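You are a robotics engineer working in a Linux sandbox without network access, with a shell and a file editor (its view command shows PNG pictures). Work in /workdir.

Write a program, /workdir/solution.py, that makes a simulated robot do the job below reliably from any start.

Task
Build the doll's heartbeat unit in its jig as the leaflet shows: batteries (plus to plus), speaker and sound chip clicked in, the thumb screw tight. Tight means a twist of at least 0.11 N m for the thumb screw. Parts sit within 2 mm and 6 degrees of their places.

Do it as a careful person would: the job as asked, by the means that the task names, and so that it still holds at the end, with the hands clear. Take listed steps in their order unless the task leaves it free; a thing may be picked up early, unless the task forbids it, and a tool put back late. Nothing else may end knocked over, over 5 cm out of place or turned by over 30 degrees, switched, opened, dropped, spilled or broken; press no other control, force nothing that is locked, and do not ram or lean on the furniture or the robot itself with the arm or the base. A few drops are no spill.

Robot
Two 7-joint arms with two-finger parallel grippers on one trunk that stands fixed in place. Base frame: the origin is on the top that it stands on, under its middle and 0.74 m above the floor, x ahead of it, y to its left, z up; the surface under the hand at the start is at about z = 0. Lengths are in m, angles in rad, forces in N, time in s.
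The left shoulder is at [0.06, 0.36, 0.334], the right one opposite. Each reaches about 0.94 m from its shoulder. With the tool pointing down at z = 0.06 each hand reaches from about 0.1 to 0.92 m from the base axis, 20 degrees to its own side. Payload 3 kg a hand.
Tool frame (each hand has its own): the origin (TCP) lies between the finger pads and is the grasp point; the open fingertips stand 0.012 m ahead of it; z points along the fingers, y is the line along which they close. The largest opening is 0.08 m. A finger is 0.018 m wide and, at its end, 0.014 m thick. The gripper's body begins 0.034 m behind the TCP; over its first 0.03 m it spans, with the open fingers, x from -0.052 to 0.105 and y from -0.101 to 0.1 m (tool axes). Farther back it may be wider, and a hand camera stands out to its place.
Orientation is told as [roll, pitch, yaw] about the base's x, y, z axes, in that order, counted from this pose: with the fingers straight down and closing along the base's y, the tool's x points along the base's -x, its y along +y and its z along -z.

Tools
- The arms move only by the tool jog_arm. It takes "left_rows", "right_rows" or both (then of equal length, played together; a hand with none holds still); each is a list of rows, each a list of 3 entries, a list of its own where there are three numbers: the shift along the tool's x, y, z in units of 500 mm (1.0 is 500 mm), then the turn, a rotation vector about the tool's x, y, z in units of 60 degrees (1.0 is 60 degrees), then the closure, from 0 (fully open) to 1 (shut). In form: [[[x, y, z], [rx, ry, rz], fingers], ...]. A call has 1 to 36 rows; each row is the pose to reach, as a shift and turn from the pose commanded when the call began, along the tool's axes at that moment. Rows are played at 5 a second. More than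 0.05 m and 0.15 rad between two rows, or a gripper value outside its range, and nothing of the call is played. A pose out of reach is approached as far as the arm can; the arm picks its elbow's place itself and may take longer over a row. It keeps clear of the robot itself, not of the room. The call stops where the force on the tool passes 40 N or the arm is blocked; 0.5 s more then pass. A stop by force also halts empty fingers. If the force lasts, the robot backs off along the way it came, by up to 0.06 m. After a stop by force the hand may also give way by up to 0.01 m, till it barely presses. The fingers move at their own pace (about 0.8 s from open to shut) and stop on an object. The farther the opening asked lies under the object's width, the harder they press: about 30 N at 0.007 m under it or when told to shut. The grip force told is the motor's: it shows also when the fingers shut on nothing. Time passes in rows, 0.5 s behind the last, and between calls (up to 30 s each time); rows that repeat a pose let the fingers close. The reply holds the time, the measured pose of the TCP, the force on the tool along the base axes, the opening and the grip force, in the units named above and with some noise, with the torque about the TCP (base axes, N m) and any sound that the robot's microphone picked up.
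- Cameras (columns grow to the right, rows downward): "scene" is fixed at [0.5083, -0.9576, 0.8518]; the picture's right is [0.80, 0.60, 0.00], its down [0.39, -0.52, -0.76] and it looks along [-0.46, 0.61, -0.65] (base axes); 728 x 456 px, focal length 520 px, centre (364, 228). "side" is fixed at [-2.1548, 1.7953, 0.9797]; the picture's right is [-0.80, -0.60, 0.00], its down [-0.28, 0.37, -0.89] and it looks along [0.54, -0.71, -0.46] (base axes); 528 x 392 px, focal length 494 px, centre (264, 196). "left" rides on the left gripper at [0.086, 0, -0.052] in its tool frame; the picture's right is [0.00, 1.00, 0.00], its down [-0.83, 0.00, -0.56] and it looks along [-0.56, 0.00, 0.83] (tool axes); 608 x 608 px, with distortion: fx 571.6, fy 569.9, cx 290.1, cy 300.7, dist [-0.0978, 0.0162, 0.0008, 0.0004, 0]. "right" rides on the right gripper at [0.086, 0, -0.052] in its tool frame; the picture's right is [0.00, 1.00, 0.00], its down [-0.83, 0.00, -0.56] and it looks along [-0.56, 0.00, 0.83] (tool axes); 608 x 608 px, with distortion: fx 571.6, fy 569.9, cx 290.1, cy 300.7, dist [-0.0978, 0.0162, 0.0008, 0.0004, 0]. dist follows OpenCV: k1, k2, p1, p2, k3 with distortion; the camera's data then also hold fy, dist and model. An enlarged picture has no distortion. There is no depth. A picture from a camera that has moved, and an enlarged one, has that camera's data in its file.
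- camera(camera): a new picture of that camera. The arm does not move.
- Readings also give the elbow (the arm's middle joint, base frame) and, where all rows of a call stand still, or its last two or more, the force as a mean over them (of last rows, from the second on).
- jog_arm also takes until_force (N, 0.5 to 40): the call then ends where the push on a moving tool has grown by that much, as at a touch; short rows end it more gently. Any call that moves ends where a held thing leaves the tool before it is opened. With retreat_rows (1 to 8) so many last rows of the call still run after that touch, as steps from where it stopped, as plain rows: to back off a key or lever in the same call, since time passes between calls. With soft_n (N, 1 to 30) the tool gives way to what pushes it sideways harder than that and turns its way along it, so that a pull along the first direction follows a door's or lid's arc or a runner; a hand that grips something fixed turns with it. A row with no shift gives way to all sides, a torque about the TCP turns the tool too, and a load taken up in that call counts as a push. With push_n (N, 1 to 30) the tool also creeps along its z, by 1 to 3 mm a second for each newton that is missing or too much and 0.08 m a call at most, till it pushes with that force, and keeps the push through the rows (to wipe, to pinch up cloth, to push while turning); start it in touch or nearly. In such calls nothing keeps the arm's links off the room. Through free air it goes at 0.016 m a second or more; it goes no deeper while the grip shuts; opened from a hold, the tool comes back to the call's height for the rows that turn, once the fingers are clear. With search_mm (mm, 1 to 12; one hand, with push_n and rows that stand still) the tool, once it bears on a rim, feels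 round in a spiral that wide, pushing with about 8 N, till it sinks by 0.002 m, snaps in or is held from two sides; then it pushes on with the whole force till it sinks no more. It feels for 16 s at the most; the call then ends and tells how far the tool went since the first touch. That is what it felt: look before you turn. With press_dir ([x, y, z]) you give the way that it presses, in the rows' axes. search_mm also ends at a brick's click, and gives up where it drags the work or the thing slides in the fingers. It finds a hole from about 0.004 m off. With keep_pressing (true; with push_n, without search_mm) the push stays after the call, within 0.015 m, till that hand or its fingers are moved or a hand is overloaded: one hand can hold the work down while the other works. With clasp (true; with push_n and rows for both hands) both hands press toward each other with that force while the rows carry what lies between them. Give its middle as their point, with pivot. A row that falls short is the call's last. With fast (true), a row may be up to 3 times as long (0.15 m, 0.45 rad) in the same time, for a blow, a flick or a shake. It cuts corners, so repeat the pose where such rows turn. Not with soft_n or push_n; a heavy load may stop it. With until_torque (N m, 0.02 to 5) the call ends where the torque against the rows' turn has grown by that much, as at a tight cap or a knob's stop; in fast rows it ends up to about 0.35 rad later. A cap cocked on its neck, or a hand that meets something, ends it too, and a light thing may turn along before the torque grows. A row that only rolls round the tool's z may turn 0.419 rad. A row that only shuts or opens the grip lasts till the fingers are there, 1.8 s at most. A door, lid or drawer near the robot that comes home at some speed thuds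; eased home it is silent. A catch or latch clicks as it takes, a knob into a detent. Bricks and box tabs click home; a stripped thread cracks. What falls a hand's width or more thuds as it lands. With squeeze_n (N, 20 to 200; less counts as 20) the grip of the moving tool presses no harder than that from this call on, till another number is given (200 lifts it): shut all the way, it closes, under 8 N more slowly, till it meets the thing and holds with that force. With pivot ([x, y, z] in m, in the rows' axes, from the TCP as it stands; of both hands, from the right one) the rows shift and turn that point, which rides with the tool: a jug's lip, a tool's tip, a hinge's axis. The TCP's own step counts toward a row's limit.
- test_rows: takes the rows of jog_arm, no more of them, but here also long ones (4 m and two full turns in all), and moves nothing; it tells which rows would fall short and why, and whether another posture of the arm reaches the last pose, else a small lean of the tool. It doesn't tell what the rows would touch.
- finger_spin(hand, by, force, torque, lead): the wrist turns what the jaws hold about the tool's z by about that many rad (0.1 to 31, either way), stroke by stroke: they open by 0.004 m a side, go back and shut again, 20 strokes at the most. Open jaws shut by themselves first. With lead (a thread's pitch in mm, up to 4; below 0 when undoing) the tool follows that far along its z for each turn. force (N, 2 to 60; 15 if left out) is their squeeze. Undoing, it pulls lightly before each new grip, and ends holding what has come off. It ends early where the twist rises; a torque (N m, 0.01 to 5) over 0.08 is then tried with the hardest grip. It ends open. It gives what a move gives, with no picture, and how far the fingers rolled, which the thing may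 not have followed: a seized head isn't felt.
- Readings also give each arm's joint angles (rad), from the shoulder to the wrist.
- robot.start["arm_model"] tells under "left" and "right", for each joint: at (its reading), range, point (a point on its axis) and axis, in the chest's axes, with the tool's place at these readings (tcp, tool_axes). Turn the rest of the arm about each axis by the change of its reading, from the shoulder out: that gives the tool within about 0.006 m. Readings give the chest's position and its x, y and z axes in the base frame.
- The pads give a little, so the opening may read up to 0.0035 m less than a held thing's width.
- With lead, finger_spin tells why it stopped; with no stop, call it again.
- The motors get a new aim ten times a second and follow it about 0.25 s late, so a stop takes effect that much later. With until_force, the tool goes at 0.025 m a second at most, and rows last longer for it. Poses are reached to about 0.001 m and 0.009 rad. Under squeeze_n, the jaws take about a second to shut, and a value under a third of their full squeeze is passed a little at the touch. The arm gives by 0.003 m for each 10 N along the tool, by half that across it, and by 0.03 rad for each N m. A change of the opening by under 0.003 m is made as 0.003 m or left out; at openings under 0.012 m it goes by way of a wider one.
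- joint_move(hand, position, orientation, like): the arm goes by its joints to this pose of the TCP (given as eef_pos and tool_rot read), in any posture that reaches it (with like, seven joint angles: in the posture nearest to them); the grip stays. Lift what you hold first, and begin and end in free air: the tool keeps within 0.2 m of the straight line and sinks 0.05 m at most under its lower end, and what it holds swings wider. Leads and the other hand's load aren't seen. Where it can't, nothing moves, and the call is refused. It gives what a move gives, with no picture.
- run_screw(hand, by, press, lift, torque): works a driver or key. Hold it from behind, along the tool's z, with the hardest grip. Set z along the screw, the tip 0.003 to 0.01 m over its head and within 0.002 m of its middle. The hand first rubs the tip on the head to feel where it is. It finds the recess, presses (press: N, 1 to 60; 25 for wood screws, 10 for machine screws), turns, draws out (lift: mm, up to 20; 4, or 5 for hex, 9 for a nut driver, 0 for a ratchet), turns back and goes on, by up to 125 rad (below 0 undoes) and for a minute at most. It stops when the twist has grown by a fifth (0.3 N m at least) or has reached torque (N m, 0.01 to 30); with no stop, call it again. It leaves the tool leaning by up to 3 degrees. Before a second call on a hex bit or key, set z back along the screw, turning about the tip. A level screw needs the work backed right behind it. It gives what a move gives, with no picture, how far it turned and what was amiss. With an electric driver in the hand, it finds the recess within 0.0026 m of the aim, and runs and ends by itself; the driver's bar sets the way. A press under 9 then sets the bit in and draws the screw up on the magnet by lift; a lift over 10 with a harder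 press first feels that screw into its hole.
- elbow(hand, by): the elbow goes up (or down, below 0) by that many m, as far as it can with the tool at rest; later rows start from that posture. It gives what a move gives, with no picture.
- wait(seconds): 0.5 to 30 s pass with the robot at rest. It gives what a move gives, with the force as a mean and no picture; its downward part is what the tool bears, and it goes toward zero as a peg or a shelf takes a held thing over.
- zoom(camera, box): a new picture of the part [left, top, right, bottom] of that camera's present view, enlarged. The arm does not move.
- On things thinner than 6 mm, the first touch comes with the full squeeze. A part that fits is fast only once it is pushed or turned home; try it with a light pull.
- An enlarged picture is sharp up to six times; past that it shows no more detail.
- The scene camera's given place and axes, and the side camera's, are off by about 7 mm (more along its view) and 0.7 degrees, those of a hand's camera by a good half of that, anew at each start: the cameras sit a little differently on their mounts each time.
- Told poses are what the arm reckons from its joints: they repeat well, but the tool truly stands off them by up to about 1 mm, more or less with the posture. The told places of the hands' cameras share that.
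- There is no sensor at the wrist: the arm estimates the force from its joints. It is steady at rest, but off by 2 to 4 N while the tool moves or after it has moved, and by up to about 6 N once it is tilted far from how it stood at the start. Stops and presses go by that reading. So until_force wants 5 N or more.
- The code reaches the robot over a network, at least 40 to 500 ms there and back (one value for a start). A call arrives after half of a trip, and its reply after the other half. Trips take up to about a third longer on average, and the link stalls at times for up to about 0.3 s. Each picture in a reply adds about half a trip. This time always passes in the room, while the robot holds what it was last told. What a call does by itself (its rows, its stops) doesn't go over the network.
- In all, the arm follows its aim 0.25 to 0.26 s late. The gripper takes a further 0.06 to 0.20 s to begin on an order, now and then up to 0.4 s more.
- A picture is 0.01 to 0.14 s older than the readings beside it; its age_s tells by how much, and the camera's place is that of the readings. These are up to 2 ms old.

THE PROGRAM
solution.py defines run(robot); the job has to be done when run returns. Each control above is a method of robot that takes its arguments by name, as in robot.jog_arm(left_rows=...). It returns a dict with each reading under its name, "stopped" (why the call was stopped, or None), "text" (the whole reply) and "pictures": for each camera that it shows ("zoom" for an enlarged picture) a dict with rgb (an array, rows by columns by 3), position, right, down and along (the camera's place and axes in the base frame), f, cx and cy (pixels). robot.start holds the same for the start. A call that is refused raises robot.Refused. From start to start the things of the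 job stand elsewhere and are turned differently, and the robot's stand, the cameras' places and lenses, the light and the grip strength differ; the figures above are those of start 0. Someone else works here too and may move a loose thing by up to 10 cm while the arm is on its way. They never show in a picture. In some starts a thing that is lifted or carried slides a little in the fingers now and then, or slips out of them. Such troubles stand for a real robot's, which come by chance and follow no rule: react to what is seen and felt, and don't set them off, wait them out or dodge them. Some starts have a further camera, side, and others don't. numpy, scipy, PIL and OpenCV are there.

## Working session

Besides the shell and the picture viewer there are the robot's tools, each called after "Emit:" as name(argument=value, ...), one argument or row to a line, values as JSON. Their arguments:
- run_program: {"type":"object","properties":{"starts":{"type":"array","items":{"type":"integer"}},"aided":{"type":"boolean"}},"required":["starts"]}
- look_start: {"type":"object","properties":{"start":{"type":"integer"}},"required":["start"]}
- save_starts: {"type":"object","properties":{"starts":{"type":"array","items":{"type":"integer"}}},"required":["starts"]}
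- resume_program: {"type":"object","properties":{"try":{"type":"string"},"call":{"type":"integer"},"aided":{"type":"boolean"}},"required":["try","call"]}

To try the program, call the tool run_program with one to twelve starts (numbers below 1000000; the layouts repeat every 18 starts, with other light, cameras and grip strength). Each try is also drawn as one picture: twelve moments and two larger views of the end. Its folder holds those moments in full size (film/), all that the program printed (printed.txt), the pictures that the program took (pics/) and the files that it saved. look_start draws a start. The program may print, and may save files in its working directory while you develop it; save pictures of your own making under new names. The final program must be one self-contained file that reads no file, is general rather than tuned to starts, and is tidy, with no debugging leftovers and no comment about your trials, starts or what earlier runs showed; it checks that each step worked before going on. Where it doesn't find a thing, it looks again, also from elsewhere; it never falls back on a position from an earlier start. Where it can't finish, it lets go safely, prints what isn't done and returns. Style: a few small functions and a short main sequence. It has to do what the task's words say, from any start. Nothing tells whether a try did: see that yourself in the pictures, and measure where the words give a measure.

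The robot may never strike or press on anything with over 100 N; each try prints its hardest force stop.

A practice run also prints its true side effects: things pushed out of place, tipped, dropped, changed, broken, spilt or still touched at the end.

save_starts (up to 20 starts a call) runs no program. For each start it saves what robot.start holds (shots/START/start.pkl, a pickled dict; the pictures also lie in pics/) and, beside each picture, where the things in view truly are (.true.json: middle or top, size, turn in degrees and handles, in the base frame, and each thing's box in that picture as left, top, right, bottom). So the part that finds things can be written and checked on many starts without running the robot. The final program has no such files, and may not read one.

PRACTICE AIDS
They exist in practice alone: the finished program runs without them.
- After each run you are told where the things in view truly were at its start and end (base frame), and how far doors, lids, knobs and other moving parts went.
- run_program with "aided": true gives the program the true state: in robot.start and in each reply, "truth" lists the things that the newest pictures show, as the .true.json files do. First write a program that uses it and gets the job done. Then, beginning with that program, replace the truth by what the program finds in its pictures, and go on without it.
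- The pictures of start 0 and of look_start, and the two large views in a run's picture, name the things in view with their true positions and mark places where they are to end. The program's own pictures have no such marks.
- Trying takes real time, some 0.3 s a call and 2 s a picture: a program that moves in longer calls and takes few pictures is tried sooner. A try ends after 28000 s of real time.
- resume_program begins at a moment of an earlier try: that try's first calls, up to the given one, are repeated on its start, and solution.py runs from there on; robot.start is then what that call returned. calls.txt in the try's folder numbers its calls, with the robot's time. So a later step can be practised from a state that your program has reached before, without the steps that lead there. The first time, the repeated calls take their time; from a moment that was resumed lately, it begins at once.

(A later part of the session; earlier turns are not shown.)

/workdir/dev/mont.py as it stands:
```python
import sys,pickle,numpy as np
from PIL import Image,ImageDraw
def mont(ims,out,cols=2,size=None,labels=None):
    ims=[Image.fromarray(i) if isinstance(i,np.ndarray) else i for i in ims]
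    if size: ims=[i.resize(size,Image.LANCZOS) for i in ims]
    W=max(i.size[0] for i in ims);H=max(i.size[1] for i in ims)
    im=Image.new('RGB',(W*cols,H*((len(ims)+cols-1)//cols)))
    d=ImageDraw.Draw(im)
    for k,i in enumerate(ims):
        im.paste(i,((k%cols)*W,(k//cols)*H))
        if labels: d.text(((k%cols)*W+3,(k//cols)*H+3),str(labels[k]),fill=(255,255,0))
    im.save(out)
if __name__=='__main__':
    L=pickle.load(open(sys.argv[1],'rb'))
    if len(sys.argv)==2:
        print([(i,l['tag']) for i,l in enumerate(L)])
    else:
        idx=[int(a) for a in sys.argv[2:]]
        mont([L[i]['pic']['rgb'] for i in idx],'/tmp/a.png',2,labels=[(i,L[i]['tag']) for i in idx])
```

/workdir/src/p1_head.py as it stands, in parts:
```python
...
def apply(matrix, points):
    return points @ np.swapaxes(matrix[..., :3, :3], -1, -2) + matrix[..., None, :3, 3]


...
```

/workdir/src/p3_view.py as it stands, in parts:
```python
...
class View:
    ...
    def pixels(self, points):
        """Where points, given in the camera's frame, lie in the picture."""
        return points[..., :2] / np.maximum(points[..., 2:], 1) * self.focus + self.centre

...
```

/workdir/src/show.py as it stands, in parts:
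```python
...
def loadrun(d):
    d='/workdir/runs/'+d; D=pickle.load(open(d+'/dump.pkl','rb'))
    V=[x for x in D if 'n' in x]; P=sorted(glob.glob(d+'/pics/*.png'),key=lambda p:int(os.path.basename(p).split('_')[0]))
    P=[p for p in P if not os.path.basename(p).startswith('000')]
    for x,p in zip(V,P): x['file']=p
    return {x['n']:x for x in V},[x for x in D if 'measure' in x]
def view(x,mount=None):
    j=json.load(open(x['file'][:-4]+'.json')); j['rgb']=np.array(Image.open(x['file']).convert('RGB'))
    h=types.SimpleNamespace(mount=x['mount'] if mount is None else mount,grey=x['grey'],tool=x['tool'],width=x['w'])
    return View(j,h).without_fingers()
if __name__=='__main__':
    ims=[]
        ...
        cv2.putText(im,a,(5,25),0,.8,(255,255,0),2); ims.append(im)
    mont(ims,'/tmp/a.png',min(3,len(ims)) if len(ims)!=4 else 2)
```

View /workdir/start0/pics/000_scene.png

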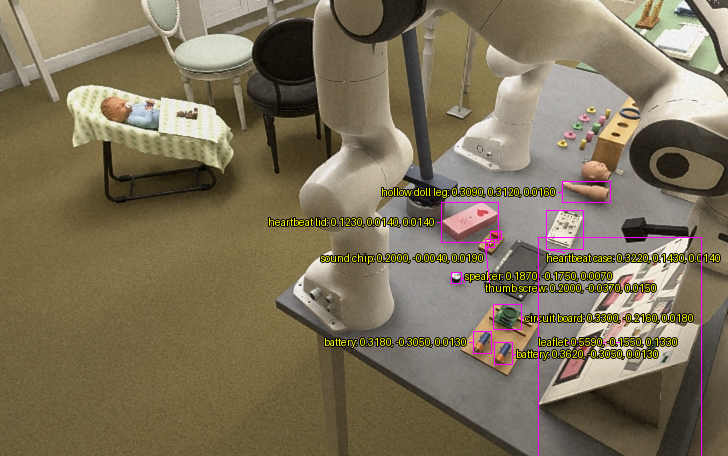

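```bash
cd /workdir; dev/o 022_start9 230 | sed -n '/---- speaker/,$p' | head -40; echo; dev/o 022_start1 230 | sed -n '/---- speaker/,/DONE speaker/p' | head -50; ls runs/022_start9
```

```text
 383 194 choose ---- speaker left [ 209.6 -231.3 -0.2 0.  0.  0. ] [ 0. 0. 16. 0. -0. -90.]
 394 198 measure board [ 341. -244.1 18.2 -0.  0. -0. ] d[ 0.7 -0.6 -0.2 -0. 0. -0.1] L 0.90 0.75 (341 -245 19-26 y0 t0)
 398 200 measure speaker [ 210. -230.9 -1.1 0.1 0.  0. ] d[ 0.3 0.4 -0.9 0.1 0. 0. ] L 0.92 (211 -231 0-14 y23 t0)
 402 202 measure speaker [ 211.1 -230.9 0.5 0. -0. -0. ] d[ 1.1 -0. 1.6 -0. -0. 0. ] L 0.91 0.87 (211 -231 0-14 y23 t0)
 406 204 lower -0.3 () at [ 211. -230.7 16.2 -0.2 -0. -90. ]  e[-0.1  0.2]
 407 205 take w 20.6 [-0.2 0. -0.2 0. 0. 0. ]
 409 207 measure speaker [ 343.2 -234.3 49.9 -0. -0.2 -0.1] d[ 0.1 -0. 1.8 -0. 0. 0. ] L 0.66 (343 -235 49-64 y23 t0)
 409 207 check_hold slid 0.2 w 20.4
 414 209 lower 5.5 () at [ 343. -234.6 40.5 0.2 -0. -90.1] touch e[-0.  -0.3]
 419 210 feel [ 341.1 -232.4 38.  0.4 -0.9 -89.4]: it sank and bears again, or is
 428 215 lower 21.3 (12, 1) at [ 343.4 -235.9 48.2 0.  0.1 -89.9] touch e[ 0.6 -1.3]
 431 216 lower 21.3 (20, 1) at [ 343.3 -235.5 48.2 0.  0.1 -90. ] touch e[ 0.5 -0.9]
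 435 217    HEARD heard: snap
 435 217 lower 20.1 (28, 1) at [ 343.5 -235.5 47.  0.1 -0.1 -90. ] touch e[ 0.7 -0.9]
 443 222 measure speaker [ 341.6 -233.5 20.8 0.4 0.5 -0. ] d[-1.5 1.1 0.3 0.4 0.5 -0. ] L 0.81 0.73 (341 -234 21-35 y25 t0)
 443 222 TROUBLE in check_home the speaker is not home (341 -234 21-35 y25 t0)
 467 237 spot speaker 0.89
 467 237 find speaker [ 341.3 -233.9 20.4 0.  0.  0. ] (341 -234 21-35 y25 t0)
 478 240 choose ---- speaker left [ 341.3 -233.9 20.4 0.  0.  0. ] [ 0. 0. 16. 0. -0. -90.]
 482 241 move off [-1.2 -1.   0.2]
 482 242 measure speaker [ 343.1 -234.4 21.7 -2.3 -6.3 0. ] d[ 1.8 -0.5 1.3 -2.3 -6.3 0. ] L 0.81 (341 -234 21-35 y25 t0)
 486 243 move off [-1.4 -0.4  0.7]
 486 244 measure speaker [ 342. -233.6 20.6 0.6 -0.7 -0.2] d[-1.3 0.9 -1. 3. 5.6 -0. ] L 0.79 0.65 (341 -234 21-35 y25 t0)
 490 246 lower 0.2 () at [ 341.5 -233.9 36.8 0.5 0.5 -90.3]  e[-0.1  0.1]
 491 247 TROUBLE in take the fingers missed the speaker (341 -234 21-35 y24 t1)
 514 262 spot speaker 0.85
 514 262 find speaker [ 341. -233.5 18.2 0.  0.  0. ] (341 -234 21-35 y24 t0)
 526 265 choose ---- speaker left [ 341. -233.5 18.2 0.  0.  0. ] [ 0. 0. 16. 0. -0. -90.]
 529 267 measure speaker [ 343.6 -234.6 21. -2.5 -6.4 0. ] d[ 2.5 -1.1 2.8 -2.5 -6.4 0. ] L 0.82 (341 -234 21-35 y24 t0)
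 533 269 measure speaker [ 341.8 -233.6 20.9 0.7 -0.8 -0.2] d[-1.7 0.9 0.2 3.1 5.5 -0. ] L 0.80 0.66 (341 -234 21-35 y24 t0)
 537 271 lower -0.0 () at [ 341.4 -233.7 36.9 1.  0.7 -90.3]  e[-0.3 -0.2]
 538 272 TROUBLE in take the fingers missed the speaker (341 -234 21-35 y24 t1)
 562 287 spot speaker 0.90
 562 287 find speaker [ 340.7 -234.3 21.1 0.  0.  0. ] (341 -234 21-35 y24 t0)
 573 290 choose ---- speaker left [ 340.7 -234.3 21.1 0.  0.  0. ] [ 0. 0. 16. 0. -0. -90.]
 576 292 measure speaker [ 343.8 -234.3 20.8 -2.1 -6.6 0. ] d[ 3. -0.1 -0.3 -2.1 -6.6 0. ] L 0.80 (341 -234 21-35 y24 t0)
 581 294 measure speaker [ 342. -233.5 21.  0.8 -1.2 -0.2] d[-1.8 0.8 0.4 2.8 5.4 -0. ] L 0.80 0.66 (341 -234 21-35 y24 t0)
 584 296 lower 0.8 () at [ 341.2 -233.2 37.8 1.2 0.6 -90.3]  e[-0.4  0.4]
 585 297 take w 20.7 [-0.2 0. 1. 0. 0. 0. ]
 586 299 measure speaker [ 342.7 -234.3 50.1 0.1 0.2 -0. ] d[ 0.1 0. 1.9 -0. 0.4 -0. ] L 0.57 (342 -235 49-64 y25 t1)

 321 155 choose ---- speaker left [ 147.2 -126. -3.1 0.  0.  0. ] [ 0. 0. 16. 0. -0. -90.]
 332 159 measure board [289.1 -94.3 18. -0. 0.1 -0.1] d[-0.8 -0.1 -0.5 -0. 0. -0.3] L 0.81 0.76 (289 -94 19-26 y0 t0)
 336 161 measure speaker [ 147.1 -127. -1.8 -0.1 0.1 0. ] d[-0.1 -1. 1.3 -0.1 0.1 0. ] L 0.88 (148 -127 0-14 y-18 t0)
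 340 163 measure speaker [ 148. -127.  0.5 0.1 0.1 0. ] d[ 0.9 -0.1 2.3 0.1 -0. 0. ] L 0.91 0.92 (148 -127 0-14 y-18 t0)
 344 165 lower -0.4 () at [ 148.2 -127. 16.1 -0.2 -0. -89.9]  e[ 0.3 -0. ]
 345 166 take w 20.4 [-0.1 0. -0.5 0. 0. 0. ]
 348 168 measure speaker [291.4 -85.3 50. -0.1 -0.2 -0. ] d[ 0. 0. 1.9 -0.2 -0. 0. ] L 0.76 (291 -85 49-64 y-18 t0)
 348 168 check_hold slid 0.1 w 20.4
 353 170 lower 5.9 () at [291.7 -85.4 40.3 0.2 0.1 -90. ] touch e[ 0.6 -0.6]
 360 171 feel [293.5 -83.2 37.6 -0.3 -0.1 -90.5]: it sank and bears again, or is
 369 176 lower 21.4 (12, 1) at [291.8 -85.6 48.1 -0.3 -0.2 -90. ] touch e[ 0.5 -0.7]
 372 177    HEARD heard: snap
 372 177 lower 20.3 (20, 1) at [291.5 -85.2 47. -0.3 -0.2 -90. ] touch e[ 0.2 -0.3]
 380 182 measure speaker [292.7 -83.8 21. -0.1 -0.3 -0.1] d[ 1.6 1. 0.7 -0.1 -0.4 -0. ] L 0.78 0.85 (293 -84 21-35 y-19 t0)
 380 182 TROUBLE in check_home the speaker is not home (293 -84 21-35 y-19 t0)
 405 197 spot speaker 0.82
 405 197 find speaker [292.1 -82.6 20. 0. 0. 0. ] (293 -84 21-35 y-19 t0)
 412 199 choose ---- speaker right [292.1 -82.6 20. 0. 0. 0. ] [ 0. 0. 16. 0. -0. 90.]
 417 200 move off [0.3 1.3 0.8]
 417 201 measure speaker [290.7 -83.8 18.3 -2.8 0.2 -0. ] d[-1.4 -1.2 -1.8 -2.8 0.2 -0. ] L 0.83 (293 -84 21-35 y-19 t0)
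 421 203 measure speaker [292.1 -83.6 20.6 -1.6 -0.2 0. ] d[ 1.4 0.1 2.3 1.3 -0.4 -0. ] L 0.84 0.79 (293 -84 21-35 y-19 t0)
 424 205 lower -0.6 () at [291.6 -82.3 36. -0.3 1.5 89.9]  e[-0.5  0.6]
 426 206 take w 20.4 [1. 0. 1.1 0. 0. 0. ]
 427 208 measure speaker [290.9 -83.8 49.9 0.2 0.1 0. ] d[-0. 0. 1.8 0.1 0.1 0. ] L 0.60 (292 -85 49-64 y-19 t2)
 427 208 check_hold slid 0.2 w 20.4
 433 210 lower 1.7 () at [291.7 -83.3 37.8 0.1 -0. 90. ] touch e[0.5 0.6]
 442 215 lower 20.2 (12, 1) at [291.8 -84.4 46.9 0.1 -0. 90. ] touch e[0.6 0.3]
 445 216 lower 20.2 (20, 1) at [291.8 -84.3 46.9 0.1 -0. 90. ] touch e[0.6 0.4]
 448 217 lower 20.2 (28, 1) at [291.9 -84.3 46.9 0.1 -0. 90. ] touch e[0.7 0.4]
 451 218 lower 20.1 (34, 1) at [292. -84.2 46.8 0.1 -0. 90. ] touch e[0.8 0.5]
 460 223 measure speaker [290.9 -84.6 20.4 -1.1 -1.3 -0.1] d[-0.3 0.2 0.1 -1.1 -1.4 -0. ] L 0.86 0.83 (291 -85 21-35 y-19 t0)
 460 223 build_in DONE speaker
calls.txt
dump.pkl
film
film.png
out.txt
pics
printed.txt
solution.py
```

```bash
cd /workdir/src; cat off.py; cat > crop.py <<'E'
from show import *
# crop.py RUN n x y z [half_px] ... crops round a base point
def crop(v,p,h=70,s=4):
    u=v.pixels(apply(inv(v.camera),np.array([p],float)))[0].astype(int)
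    im=np.pad(v.rgb.clip(0,255).astype(np.uint8),((h,h),(h,h),(0,0)))
    u=u.clip(0,607)
    return cv2.resize(im[u[1]:u[1]+2*h,u[0]:u[0]+2*h],None,fx=s,fy=s,interpolation=cv2.INTER_CUBIC)
if __name__=='__main__':
    ims=[];h=100
    for a in sys.argv[1:]:
        if 'start' in a: V,M=loadrun(a); continue
        if ',' in a: p=[float(x) for x in a.split(',')]; continue
        if a[0]=='h': h=int(a[1:]); continue
        im=crop(view(V[int(a)]),p,h,220/h); cv2.putText(im,a,(5,25),0,.8,(255,255,0),2); ims.append(im)
    mont(ims,'/tmp/a.png',min(3,len(ims)) if len(ims)!=4 else 2)
E
OMP_NUM_THREADS=1 python crop.py 022_start9 341,-234,25 198 220 222 022_start1 291,-85,25 159 180 182
```

```text
import pickle,glob,sys,types,time
sys.path.insert(0,'/workdir/dev')
from mont import mont
import os
for f in ('p1_head','p2_shapes','p3_view','p3b_find'):
    if os.path.exists('/workdir/src/'+f+'.py'): exec(open('/workdir/src/'+f+'.py').read())
np.set_printoptions(precision=2,suppress=True,linewidth=200)
def load(f):
    L=pickle.load(open(f,'rb')); H={}
    for l in sorted(L,key=lambda l:l['tag'] not in('survey','speaker')):
        h=H.setdefault(l['hand'],types.SimpleNamespace(mount=l['mount'],grey=None,name=l['hand'],side=1 if l['hand']=='right' else -1))
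        h.tool,h.width=l['tool'],l['w']; l['v']=View(l['pic'],h)
    return L,H
def draw(v,shape,T,im=None,box=None,z=1):
    im=(v.rgb*(0.6+0.4*v.clear[...,None])).clip(0,255).astype(np.uint8) if im is None else im
    if z!=1: im=cv2.resize(im,None,fx=z,fy=z,interpolation=cv2.INTER_CUBIC)
    px,ac,sh=v.edge_pixels(shape.edges,inv(v.camera)@T)
    if sh.any():
        off,st=v.nearest_edges(px[sh],ac[sh],2)
        for p,o,s in zip(px[sh],off,st):
            if abs(p).max()<2000: cv2.circle(im,tuple(int(round(((a+.5)*z-.5)*16)) for a in p),16,(0,255,0) if abs(o)<1 and s>.15 else (255,0,255),-1,cv2.LINE_AA,4)
    return im
def crop(v,shape,T,size=300,m=15):
    px,ac,sh=v.edge_pixels(shape.edges,inv(v.camera)@T); lo,hi=px.min(0).clip(0,608),px.max(0).clip(0,608); c=(lo+hi)/2; r=(hi-lo).max()/2+m
    z=max(1,min(4,size/(2*r))); im=draw(v,shape,T,z=z)
    return cv2.resize(cv2.getRectSubPix(im,(int(2*r*z),)*2,tuple(map(float,c*z))),(size,size),interpolation=cv2.INTER_AREA)
FS=sorted(glob.glob('/workdir/runs/01[56]*/log.pkl'))
def truth(l,name):
    return [pose(t['centre'][0]*1e3,t['centre'][1]*1e3,t['foot_top_z'][0]*1e3,yaw=t['yaw']+90) for t in l['truth'] if name in t['name']]
```

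View /tmp/a.png

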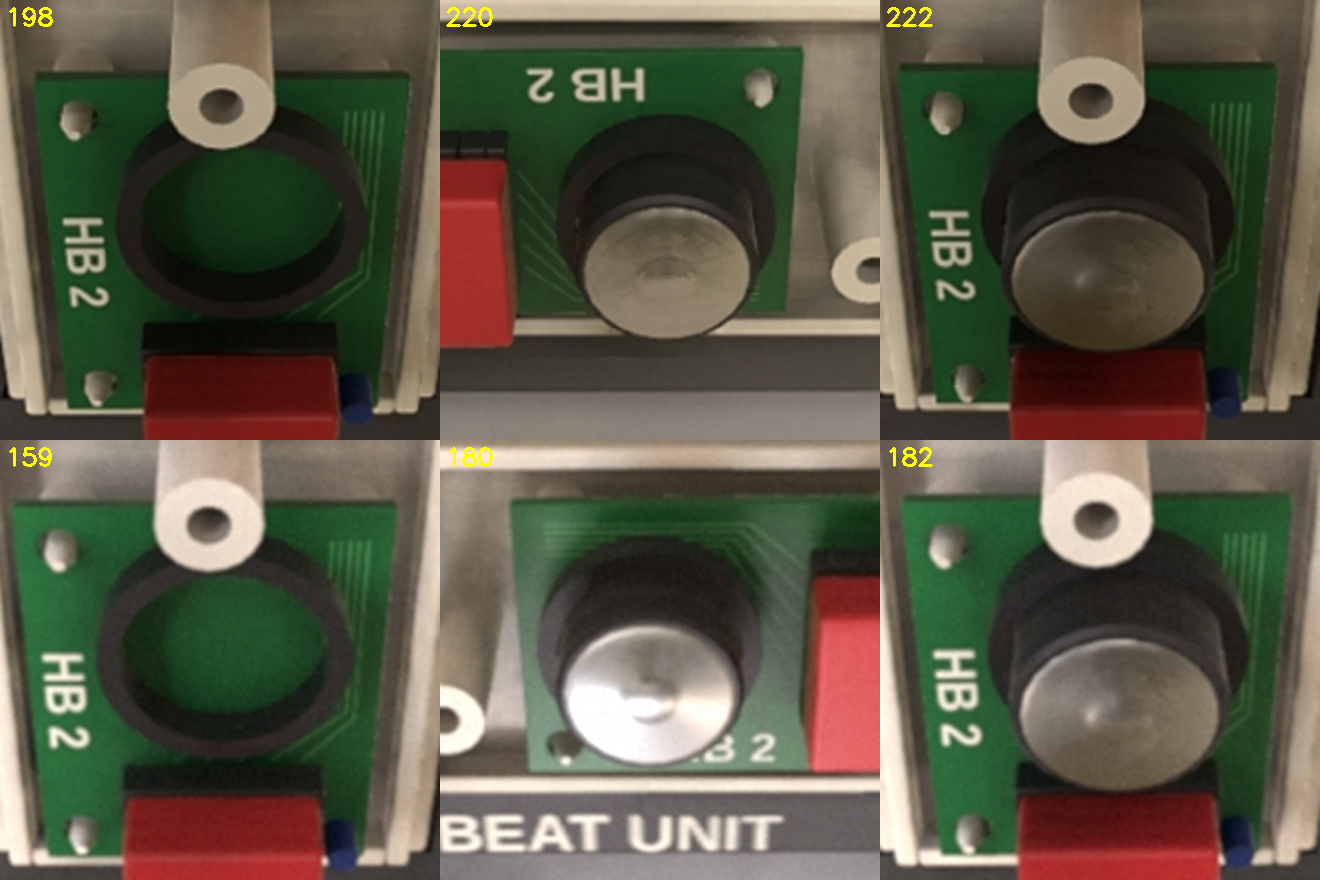

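```bash
cd /workdir/runs; for d in 02[012]_*; do grep -B2 -A4 'left the tool' $d/out.txt | egrep -v 'TROUBLE|spot' | cut -c1-170 | sed "s/^/$d /"; done; echo; ../dev/o 022_start3 200 | sed -n '/ 617 272/,+3p;/ 885 354/,+1p' ; ../dev/o 022_start3 200 | grep -B6 ' 617 272 TROU'
```

```text
020_start39  370 162 lower 1.5 () at [291.9 -85. 33.2 0.1 0.1 -89.9] touch e[-0.1  0.1]
020_start39  370 162 EXP board B d -0.2 0.9 gap -0.0 -> -0.0 OK tilt [-0.4  0.2  0.3] 0s 
020_start39  371 163    STOP jog_arm stopped in row 4 (left hand): the held thing left the tool; the commanded pose is now the measured one
020_start39  383 170 find board [289. -93.8 18.8 0. 0. 2. ] (290 -93 19-26 y0 t0)
020_start39  387 172 choose ---- board right [289. -93.8 18.8 0. 0. 2. ] [ 2. 8.5 14.8 0. -0. 90. ]
020_start39  394 176 measure case [289.3 -59.8 8.1 0.1 -0. 0.1] d[-0.8 0.1 0.1 0.1 -0. -0.2] L 0.84 0.85 (290 -60 8-36 y0 t0)
020_start39  398 178 measure board [290.1 -93.7 20. -1.3 -0.1 -0.5] d[ 1.1 0.1 1.2 -1.3 -0.1 -2.5] L 0.86 (290 -93 19-26 y0 t0)
022_start2  419 194 lower 0.2 () at [108.4 61.3 21.3 -0.1 -0.5 82.9]  e[ 0.4 -0.5]
022_start2  421 195 take w 58.5 [-0.5 0. 0.3 0. 0. 0. ]
022_start2  422 196    STOP jog_arm stopped in row 6 (right hand): the held thing left the tool; the commanded pose is now the measured one
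022_start2  442 210 find lid [139.1 57. 0.8 0. 0. -4.1] (139 56 0-28 y-4 t0)
022_start2  450 212 choose ---- lid right [139.1 57. 0.8 0. 0. -4.1] [ 0. 0. 21. 0. -0. 90.]
022_start3  449 203 lower -0.0 () at [ 221.7 -194.4 15.5 0.1 -0. -90.2]  e[-0.1 -0.1]
022_start3  450 204 take w 20.4 [-0. 0. -0. 0. 0. 0.]
022_start3  451 205    STOP jog_arm stopped in row 4 (left hand): the held thing left the tool; the commanded pose is now the measured one
022_start3  478 220 find speaker [ 220.2 -233.  1.4 0.  0.  0. ] (222 -195 0-14 y-17 t0)
022_start3  490 223 choose ---- speaker left [ 220.2 -233.  1.4 0.  0.  0. ] [ 0. 0. 16. 0. -0. -90.]
022_start3 --
022_start3  659 294 lower 0.3 () at [289.2 -58.9 33.3 -0.1 -0.2 90.1]  e[0.1 0.7]
022_start3  660 295 take w 58.7 [0.9 0. 0.4 0. 0. 0. ]
022_start3  662 296    STOP jog_arm stopped in row 4 (right hand): the held thing left the tool; the commanded pose is now the measured one
022_start3  682 310 find lid [289.5 -58.9 11.9 0. 0. 1.2] (290 -60 12-40 y0 t0)
022_start3  691 312 choose ---- lid right [289.5 -58.9 11.9 0. 0. 1.2] [ 0. 0. 21. 0. -0. 90.]

 617 272 TROUBLE in move the right arm did not get through
 638 286 spot lid 0.84
 638 286 find lid [289.6 -59.3 11.4 0. 0. 1.3] (289 -60 12-40 y0 t0)
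 646 288 choose ---- lid right [289.6 -59.3 11.4 0. 0. 1.3] [ 0. 0. 21. 0. -0. 90.]
 885 354 TROUBLE in measure the thumb screw is not where it should be (290 -60 33-51 y-11 t0)
 906 368 spot thumb screw 0.63
 585 264 lower -0.0 () at [235.6 155.7 20.9 -0.3 -0.3 103.1]  e[-0.7  0.2]
 587 265 take w 58.7 [0.6 0. 0.1 0. 0. 0. ]
 590 267 measure lid [289.4 -59.1 50. -0.1 -0.2 -0.4] d[-0.1 0. 1.8 -0.1 -0.1 -0.3] L 0.90 (290 -59 50-78 y0 t0)
 590 267 check_hold slid 0.2 w 58.7
 596 269 lower 7.2 () at [289.4 -58.1 38.7 -0.2 -0.3 89.9] touch e[-0.3  0.8]
 614 270 feel [288.9 -59.7 32.9 -0.1 -0.4 90.6]
 617 272 TROUBLE in move the right arm did not get throughgrep: 021_start39/out.txt: No such file or directory
```

```bash
cd /workdir/src; OMP_NUM_THREADS=1 python crop.py 022_start3 290,-60,45 h130 352 354 022_start39 231 233 022_start1 267 269 2>&1 | tail -3; tail -5 ../runs/022_start39/out.txt | cut -c1-200; tail -5 ../runs/022_start1/out.txt | cut -c1-200
```

```text
    im=crop(view(V[int(a)]),p,h,220/h); cv2.putText(im,a,(5,25),0,.8,(255,255,0),2); ims.append(im)
                 ~^^^^^^^^
KeyError: 231
 554 225 spin True (15, 0.15) [289.7 -60.3 52.5 -0.8 -0.4 64.4]
 565 226 spin True (3, 0.18) [290. -60. 52.3 -0.7 -0.4 55. ]
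 575 232 measure thumb screw [289.6 -60.3 33.4 -0.3 -1. -0.2] d[-0.1 0.3 0.6 -0.5 -1. 0. ] L 0.39 0.51 (290 -60 33-51 y-18 t0)
 575 232 build_in DONE thumb screw
 577 233 END cpu 50
 647 261 spin True (15, 0.15) [289.4 -59.2 52.3 -0.1 -0.2 67.2]
 660 262 spin True (3, 0.18) [289.8 -58.9 52.1 -0.1 -0.3 56.1]
 670 268 measure thumb screw [289.4 -59.9 33.4 -0.7 -0.1 0.2] d[ 0.3 -0.8 0.7 -0.9 -0. -0. ] L 0.34 0.50 (290 -60 33-51 y-17 t0)
 670 268 build_in DONE thumb screw
 672 269 END cpu 56
```

```bash
cd /workdir/runs; ../dev/o 022_start3 190 | sed -n '/ 478 220 spot/,/DONE speaker/p'; sed -n '270,274p' 022_start3/calls.txt | cut -c1-420; ../dev/o 022_start3 190 | sed -n '/ 691 312 cho/,/DONE lid/p'
```

```text
 478 220 spot speaker 0.78
 478 220 find speaker [ 220.2 -233.  1.4 0.  0.  0. ] (222 -195 0-14 y-17 t0)
 490 223 choose ---- speaker left [ 220.2 -233.  1.4 0.  0.  0. ] [ 0. 0. 16. 0. -0. -90.]
 498 227 measure board [290.8 -93.9 17.5 -0. 0. 0. ] d[ 1. -0.3 -0.7 -0. 0. -0.1] L 0.86 0.75 (291 -94 19-26 y0 t0)
 502 229 measure speaker [ 219.8 -233.1 0.2 -0.3 -0.2 0. ] d[-0.4 -0.1 -1.3 -0.3 -0.2 0. ] L 0.73 (222 -195 0-14 y-17 t0)
 507 231 measure speaker [ 219.2 -232.9 -0.9 0.3 -0.1 -0. ] d[-0.6 0.2 -1.1 0.6 0.2 -0. ] L 0.76 0.77 (222 -195 0-14 y-17 t0)
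 511 233 lower -0.7 () at [ 219.6 -232.9 14.4 -0.1 0.4 -89.8]  e[0.1 0.2]
 512 234 take w 20.4 [ 0. 0. -0.5 0. 0. 0. ]
 514 236 measure speaker [292.6 -84.2 50.6 0.2 -0. 0.2] d[ 0.1 0.1 2.2 -0. -0. 0. ] L 0.70 (292 -84 51-65 y-172 t180)
 514 236 check_hold slid -0.2 w 20.4
 521 238 lower 3.5 () at [292.6 -84.6 37.1 -0. 0.2 -89.9] touch e[ 0.  -0.1]
 531 243 lower 19.9 (12, 1) at [292.8 -84.9 46.1 0.1 0.1 -89.9] touch e[-0.1 -0.4]
 533 244 lower 19.9 (20, 1) at [292.8 -84.9 46.1 0. 0.1 -89.9] touch e[-0.1 -0.4]
 536 245 lower 19.9 (28, 1) at [293. -85.1 46.1 0.1 0.1 -89.9] touch e[ 0.1 -0.6]
 540 246 lower 19.8 (34, 1) at [293.1 -85.4 46. 0. 0.1 -89.9] touch e[ 0.2 -0.9]
 549 251 measure speaker [292.3 -82.8 20. -0.8 -0.3 0. ] d[-0.5 1.5 0.2 -0.8 -0.4 -0. ] L 0.83 0.61 (292 -83 20-35 y-171 t180)
 549 251 build_in DONE speaker
270 614.2 s jog_arm
271 615.7 s jog_arm
272 617.0 s jog_arm
273 618.1 s jog_arm
274 619.3 s jog_arm
 691 312 choose ---- lid right [289.5 -58.9 11.9 0. 0. 1.2] [ 0. 0. 21. 0. -0. 90.]
 695 314 measure lid [289.5 -59.8 11.9 -0. -0.1 -0.1] d[-0. -0.9 0.1 -0. -0.1 -1.3] L 0.92 (290 -60 12-40 y0 t0)
 699 316 measure lid [289.4 -60. 11.8 0.1 -0.1 -0.2] d[-0. -0.2 -0.1 0.1 -0. -0.2] L 0.92 0.93 (290 -60 12-40 y0 t0)
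 703 318 lower 0.3 () at [289.7 -60.4 33.1 -0.1 -0.4 89.6]  e[ 0.1 -0.4]
 705 319 take w 58.4 [-0.4 0. 0.3 0. 0. 0. ]
 706 321 measure lid [290.5 -59.6 49.7 -0.3 0.6 -0.7] d[ 0.1 -0.1 1.7 -0.7 0.7 -0.3] L 0.87 (290 -59 50-78 y0 t0)
 706 321 check_hold slid 0.3 w 58.7
 713 323 lower 6.7 () at [290. -59.7 38.5 -0.1 -0.4 89.6] touch e[-0.   0.3]
 716 324 feel [288.7 -59.4 32.9 -0.1 -0.8 90. ]): it sank and bears again, or i
 726 330 measure lid [288.7 -59. 11.8 0.2 0. -0.3] d[-1.2 0.5 0.1 0. -0. -0.1] L 0.94 0.87 (289 -59 12-40 y0 t0)
 726 330 build_in DONE lid
```

```bash
cd /workdir/src; OMP_NUM_THREADS=1 python crop.py 022_start3 290,-60,45 h130 352 354 022_start39 230 232 022_start1 266 268 2>&1 | tail -3
```

```text
(no output)
```

View /tmp/a.png

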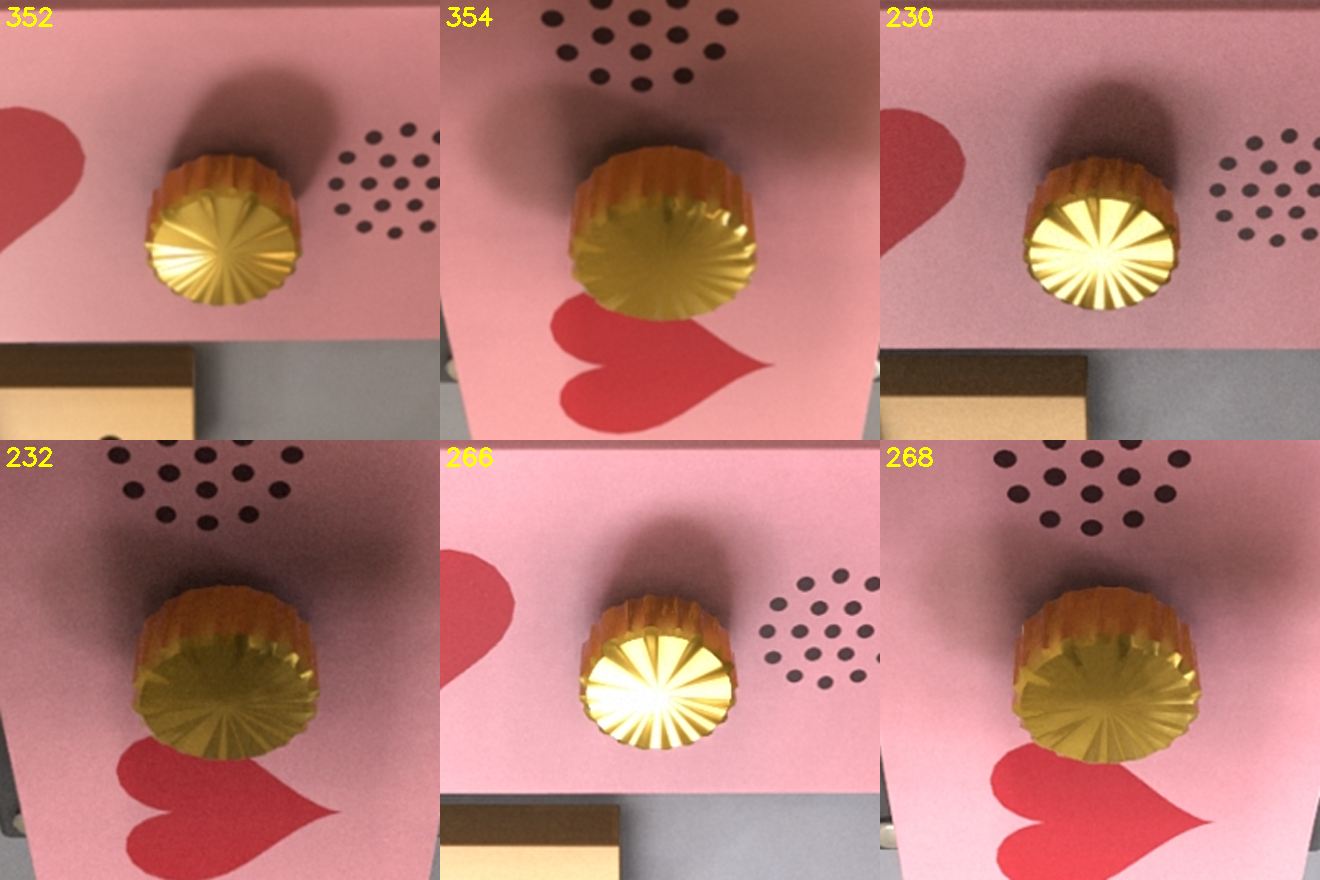

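```bash
cd /workdir/src; OMP_NUM_THREADS=1 python crop.py 022_start3 222,-195,7 h90 200 202 220,-233,7 229 231 292,-84,40 h150 236 292,-84,28 h90 251 2>&1 | tail -3
```

```text
    im=crop(view(V[int(a)]),p,h,220/h); cv2.putText(im,a,(5,25),0,.8,(255,255,0),2); ims.append(im)
                 ~^^^^^^^^
KeyError: 200
```

View /tmp/a.png

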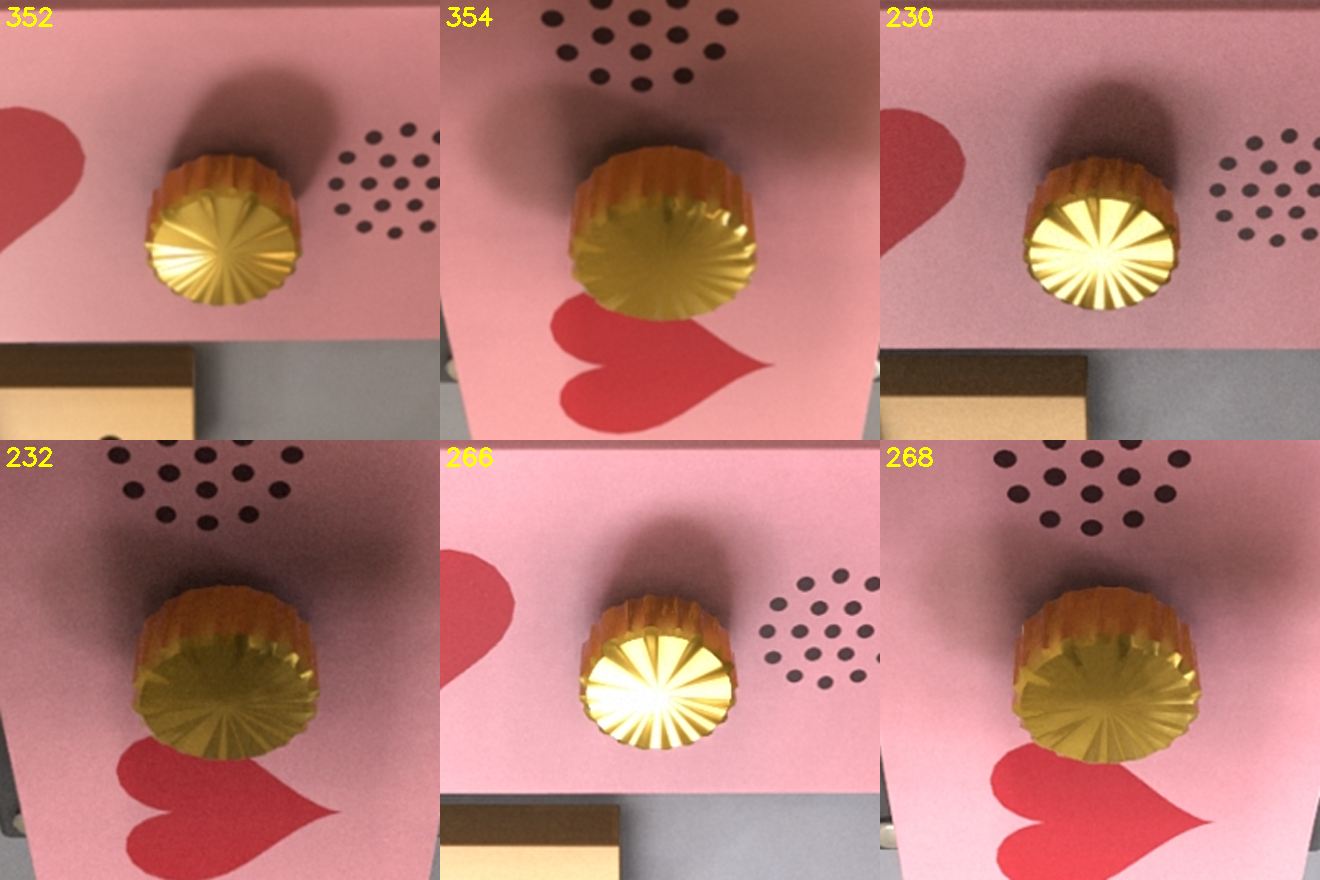

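```bash
cd /workdir/src; sed -i 's/im=crop(view(V\[int(a)\]),p,h,220\/h)/n=min(V,key=lambda k:abs(k-int(a))); a=str(n); im=crop(view(V[n]),p,h,200\/h)/' crop.py; OMP_NUM_THREADS=1 python crop.py 022_start3 222,-195,7 h90 199 201 220,-233,7 229 231 292,-84,58 h150 236 292,-84,28 h90 251 2>&1 | tail -3
```

```text
(no output)
```

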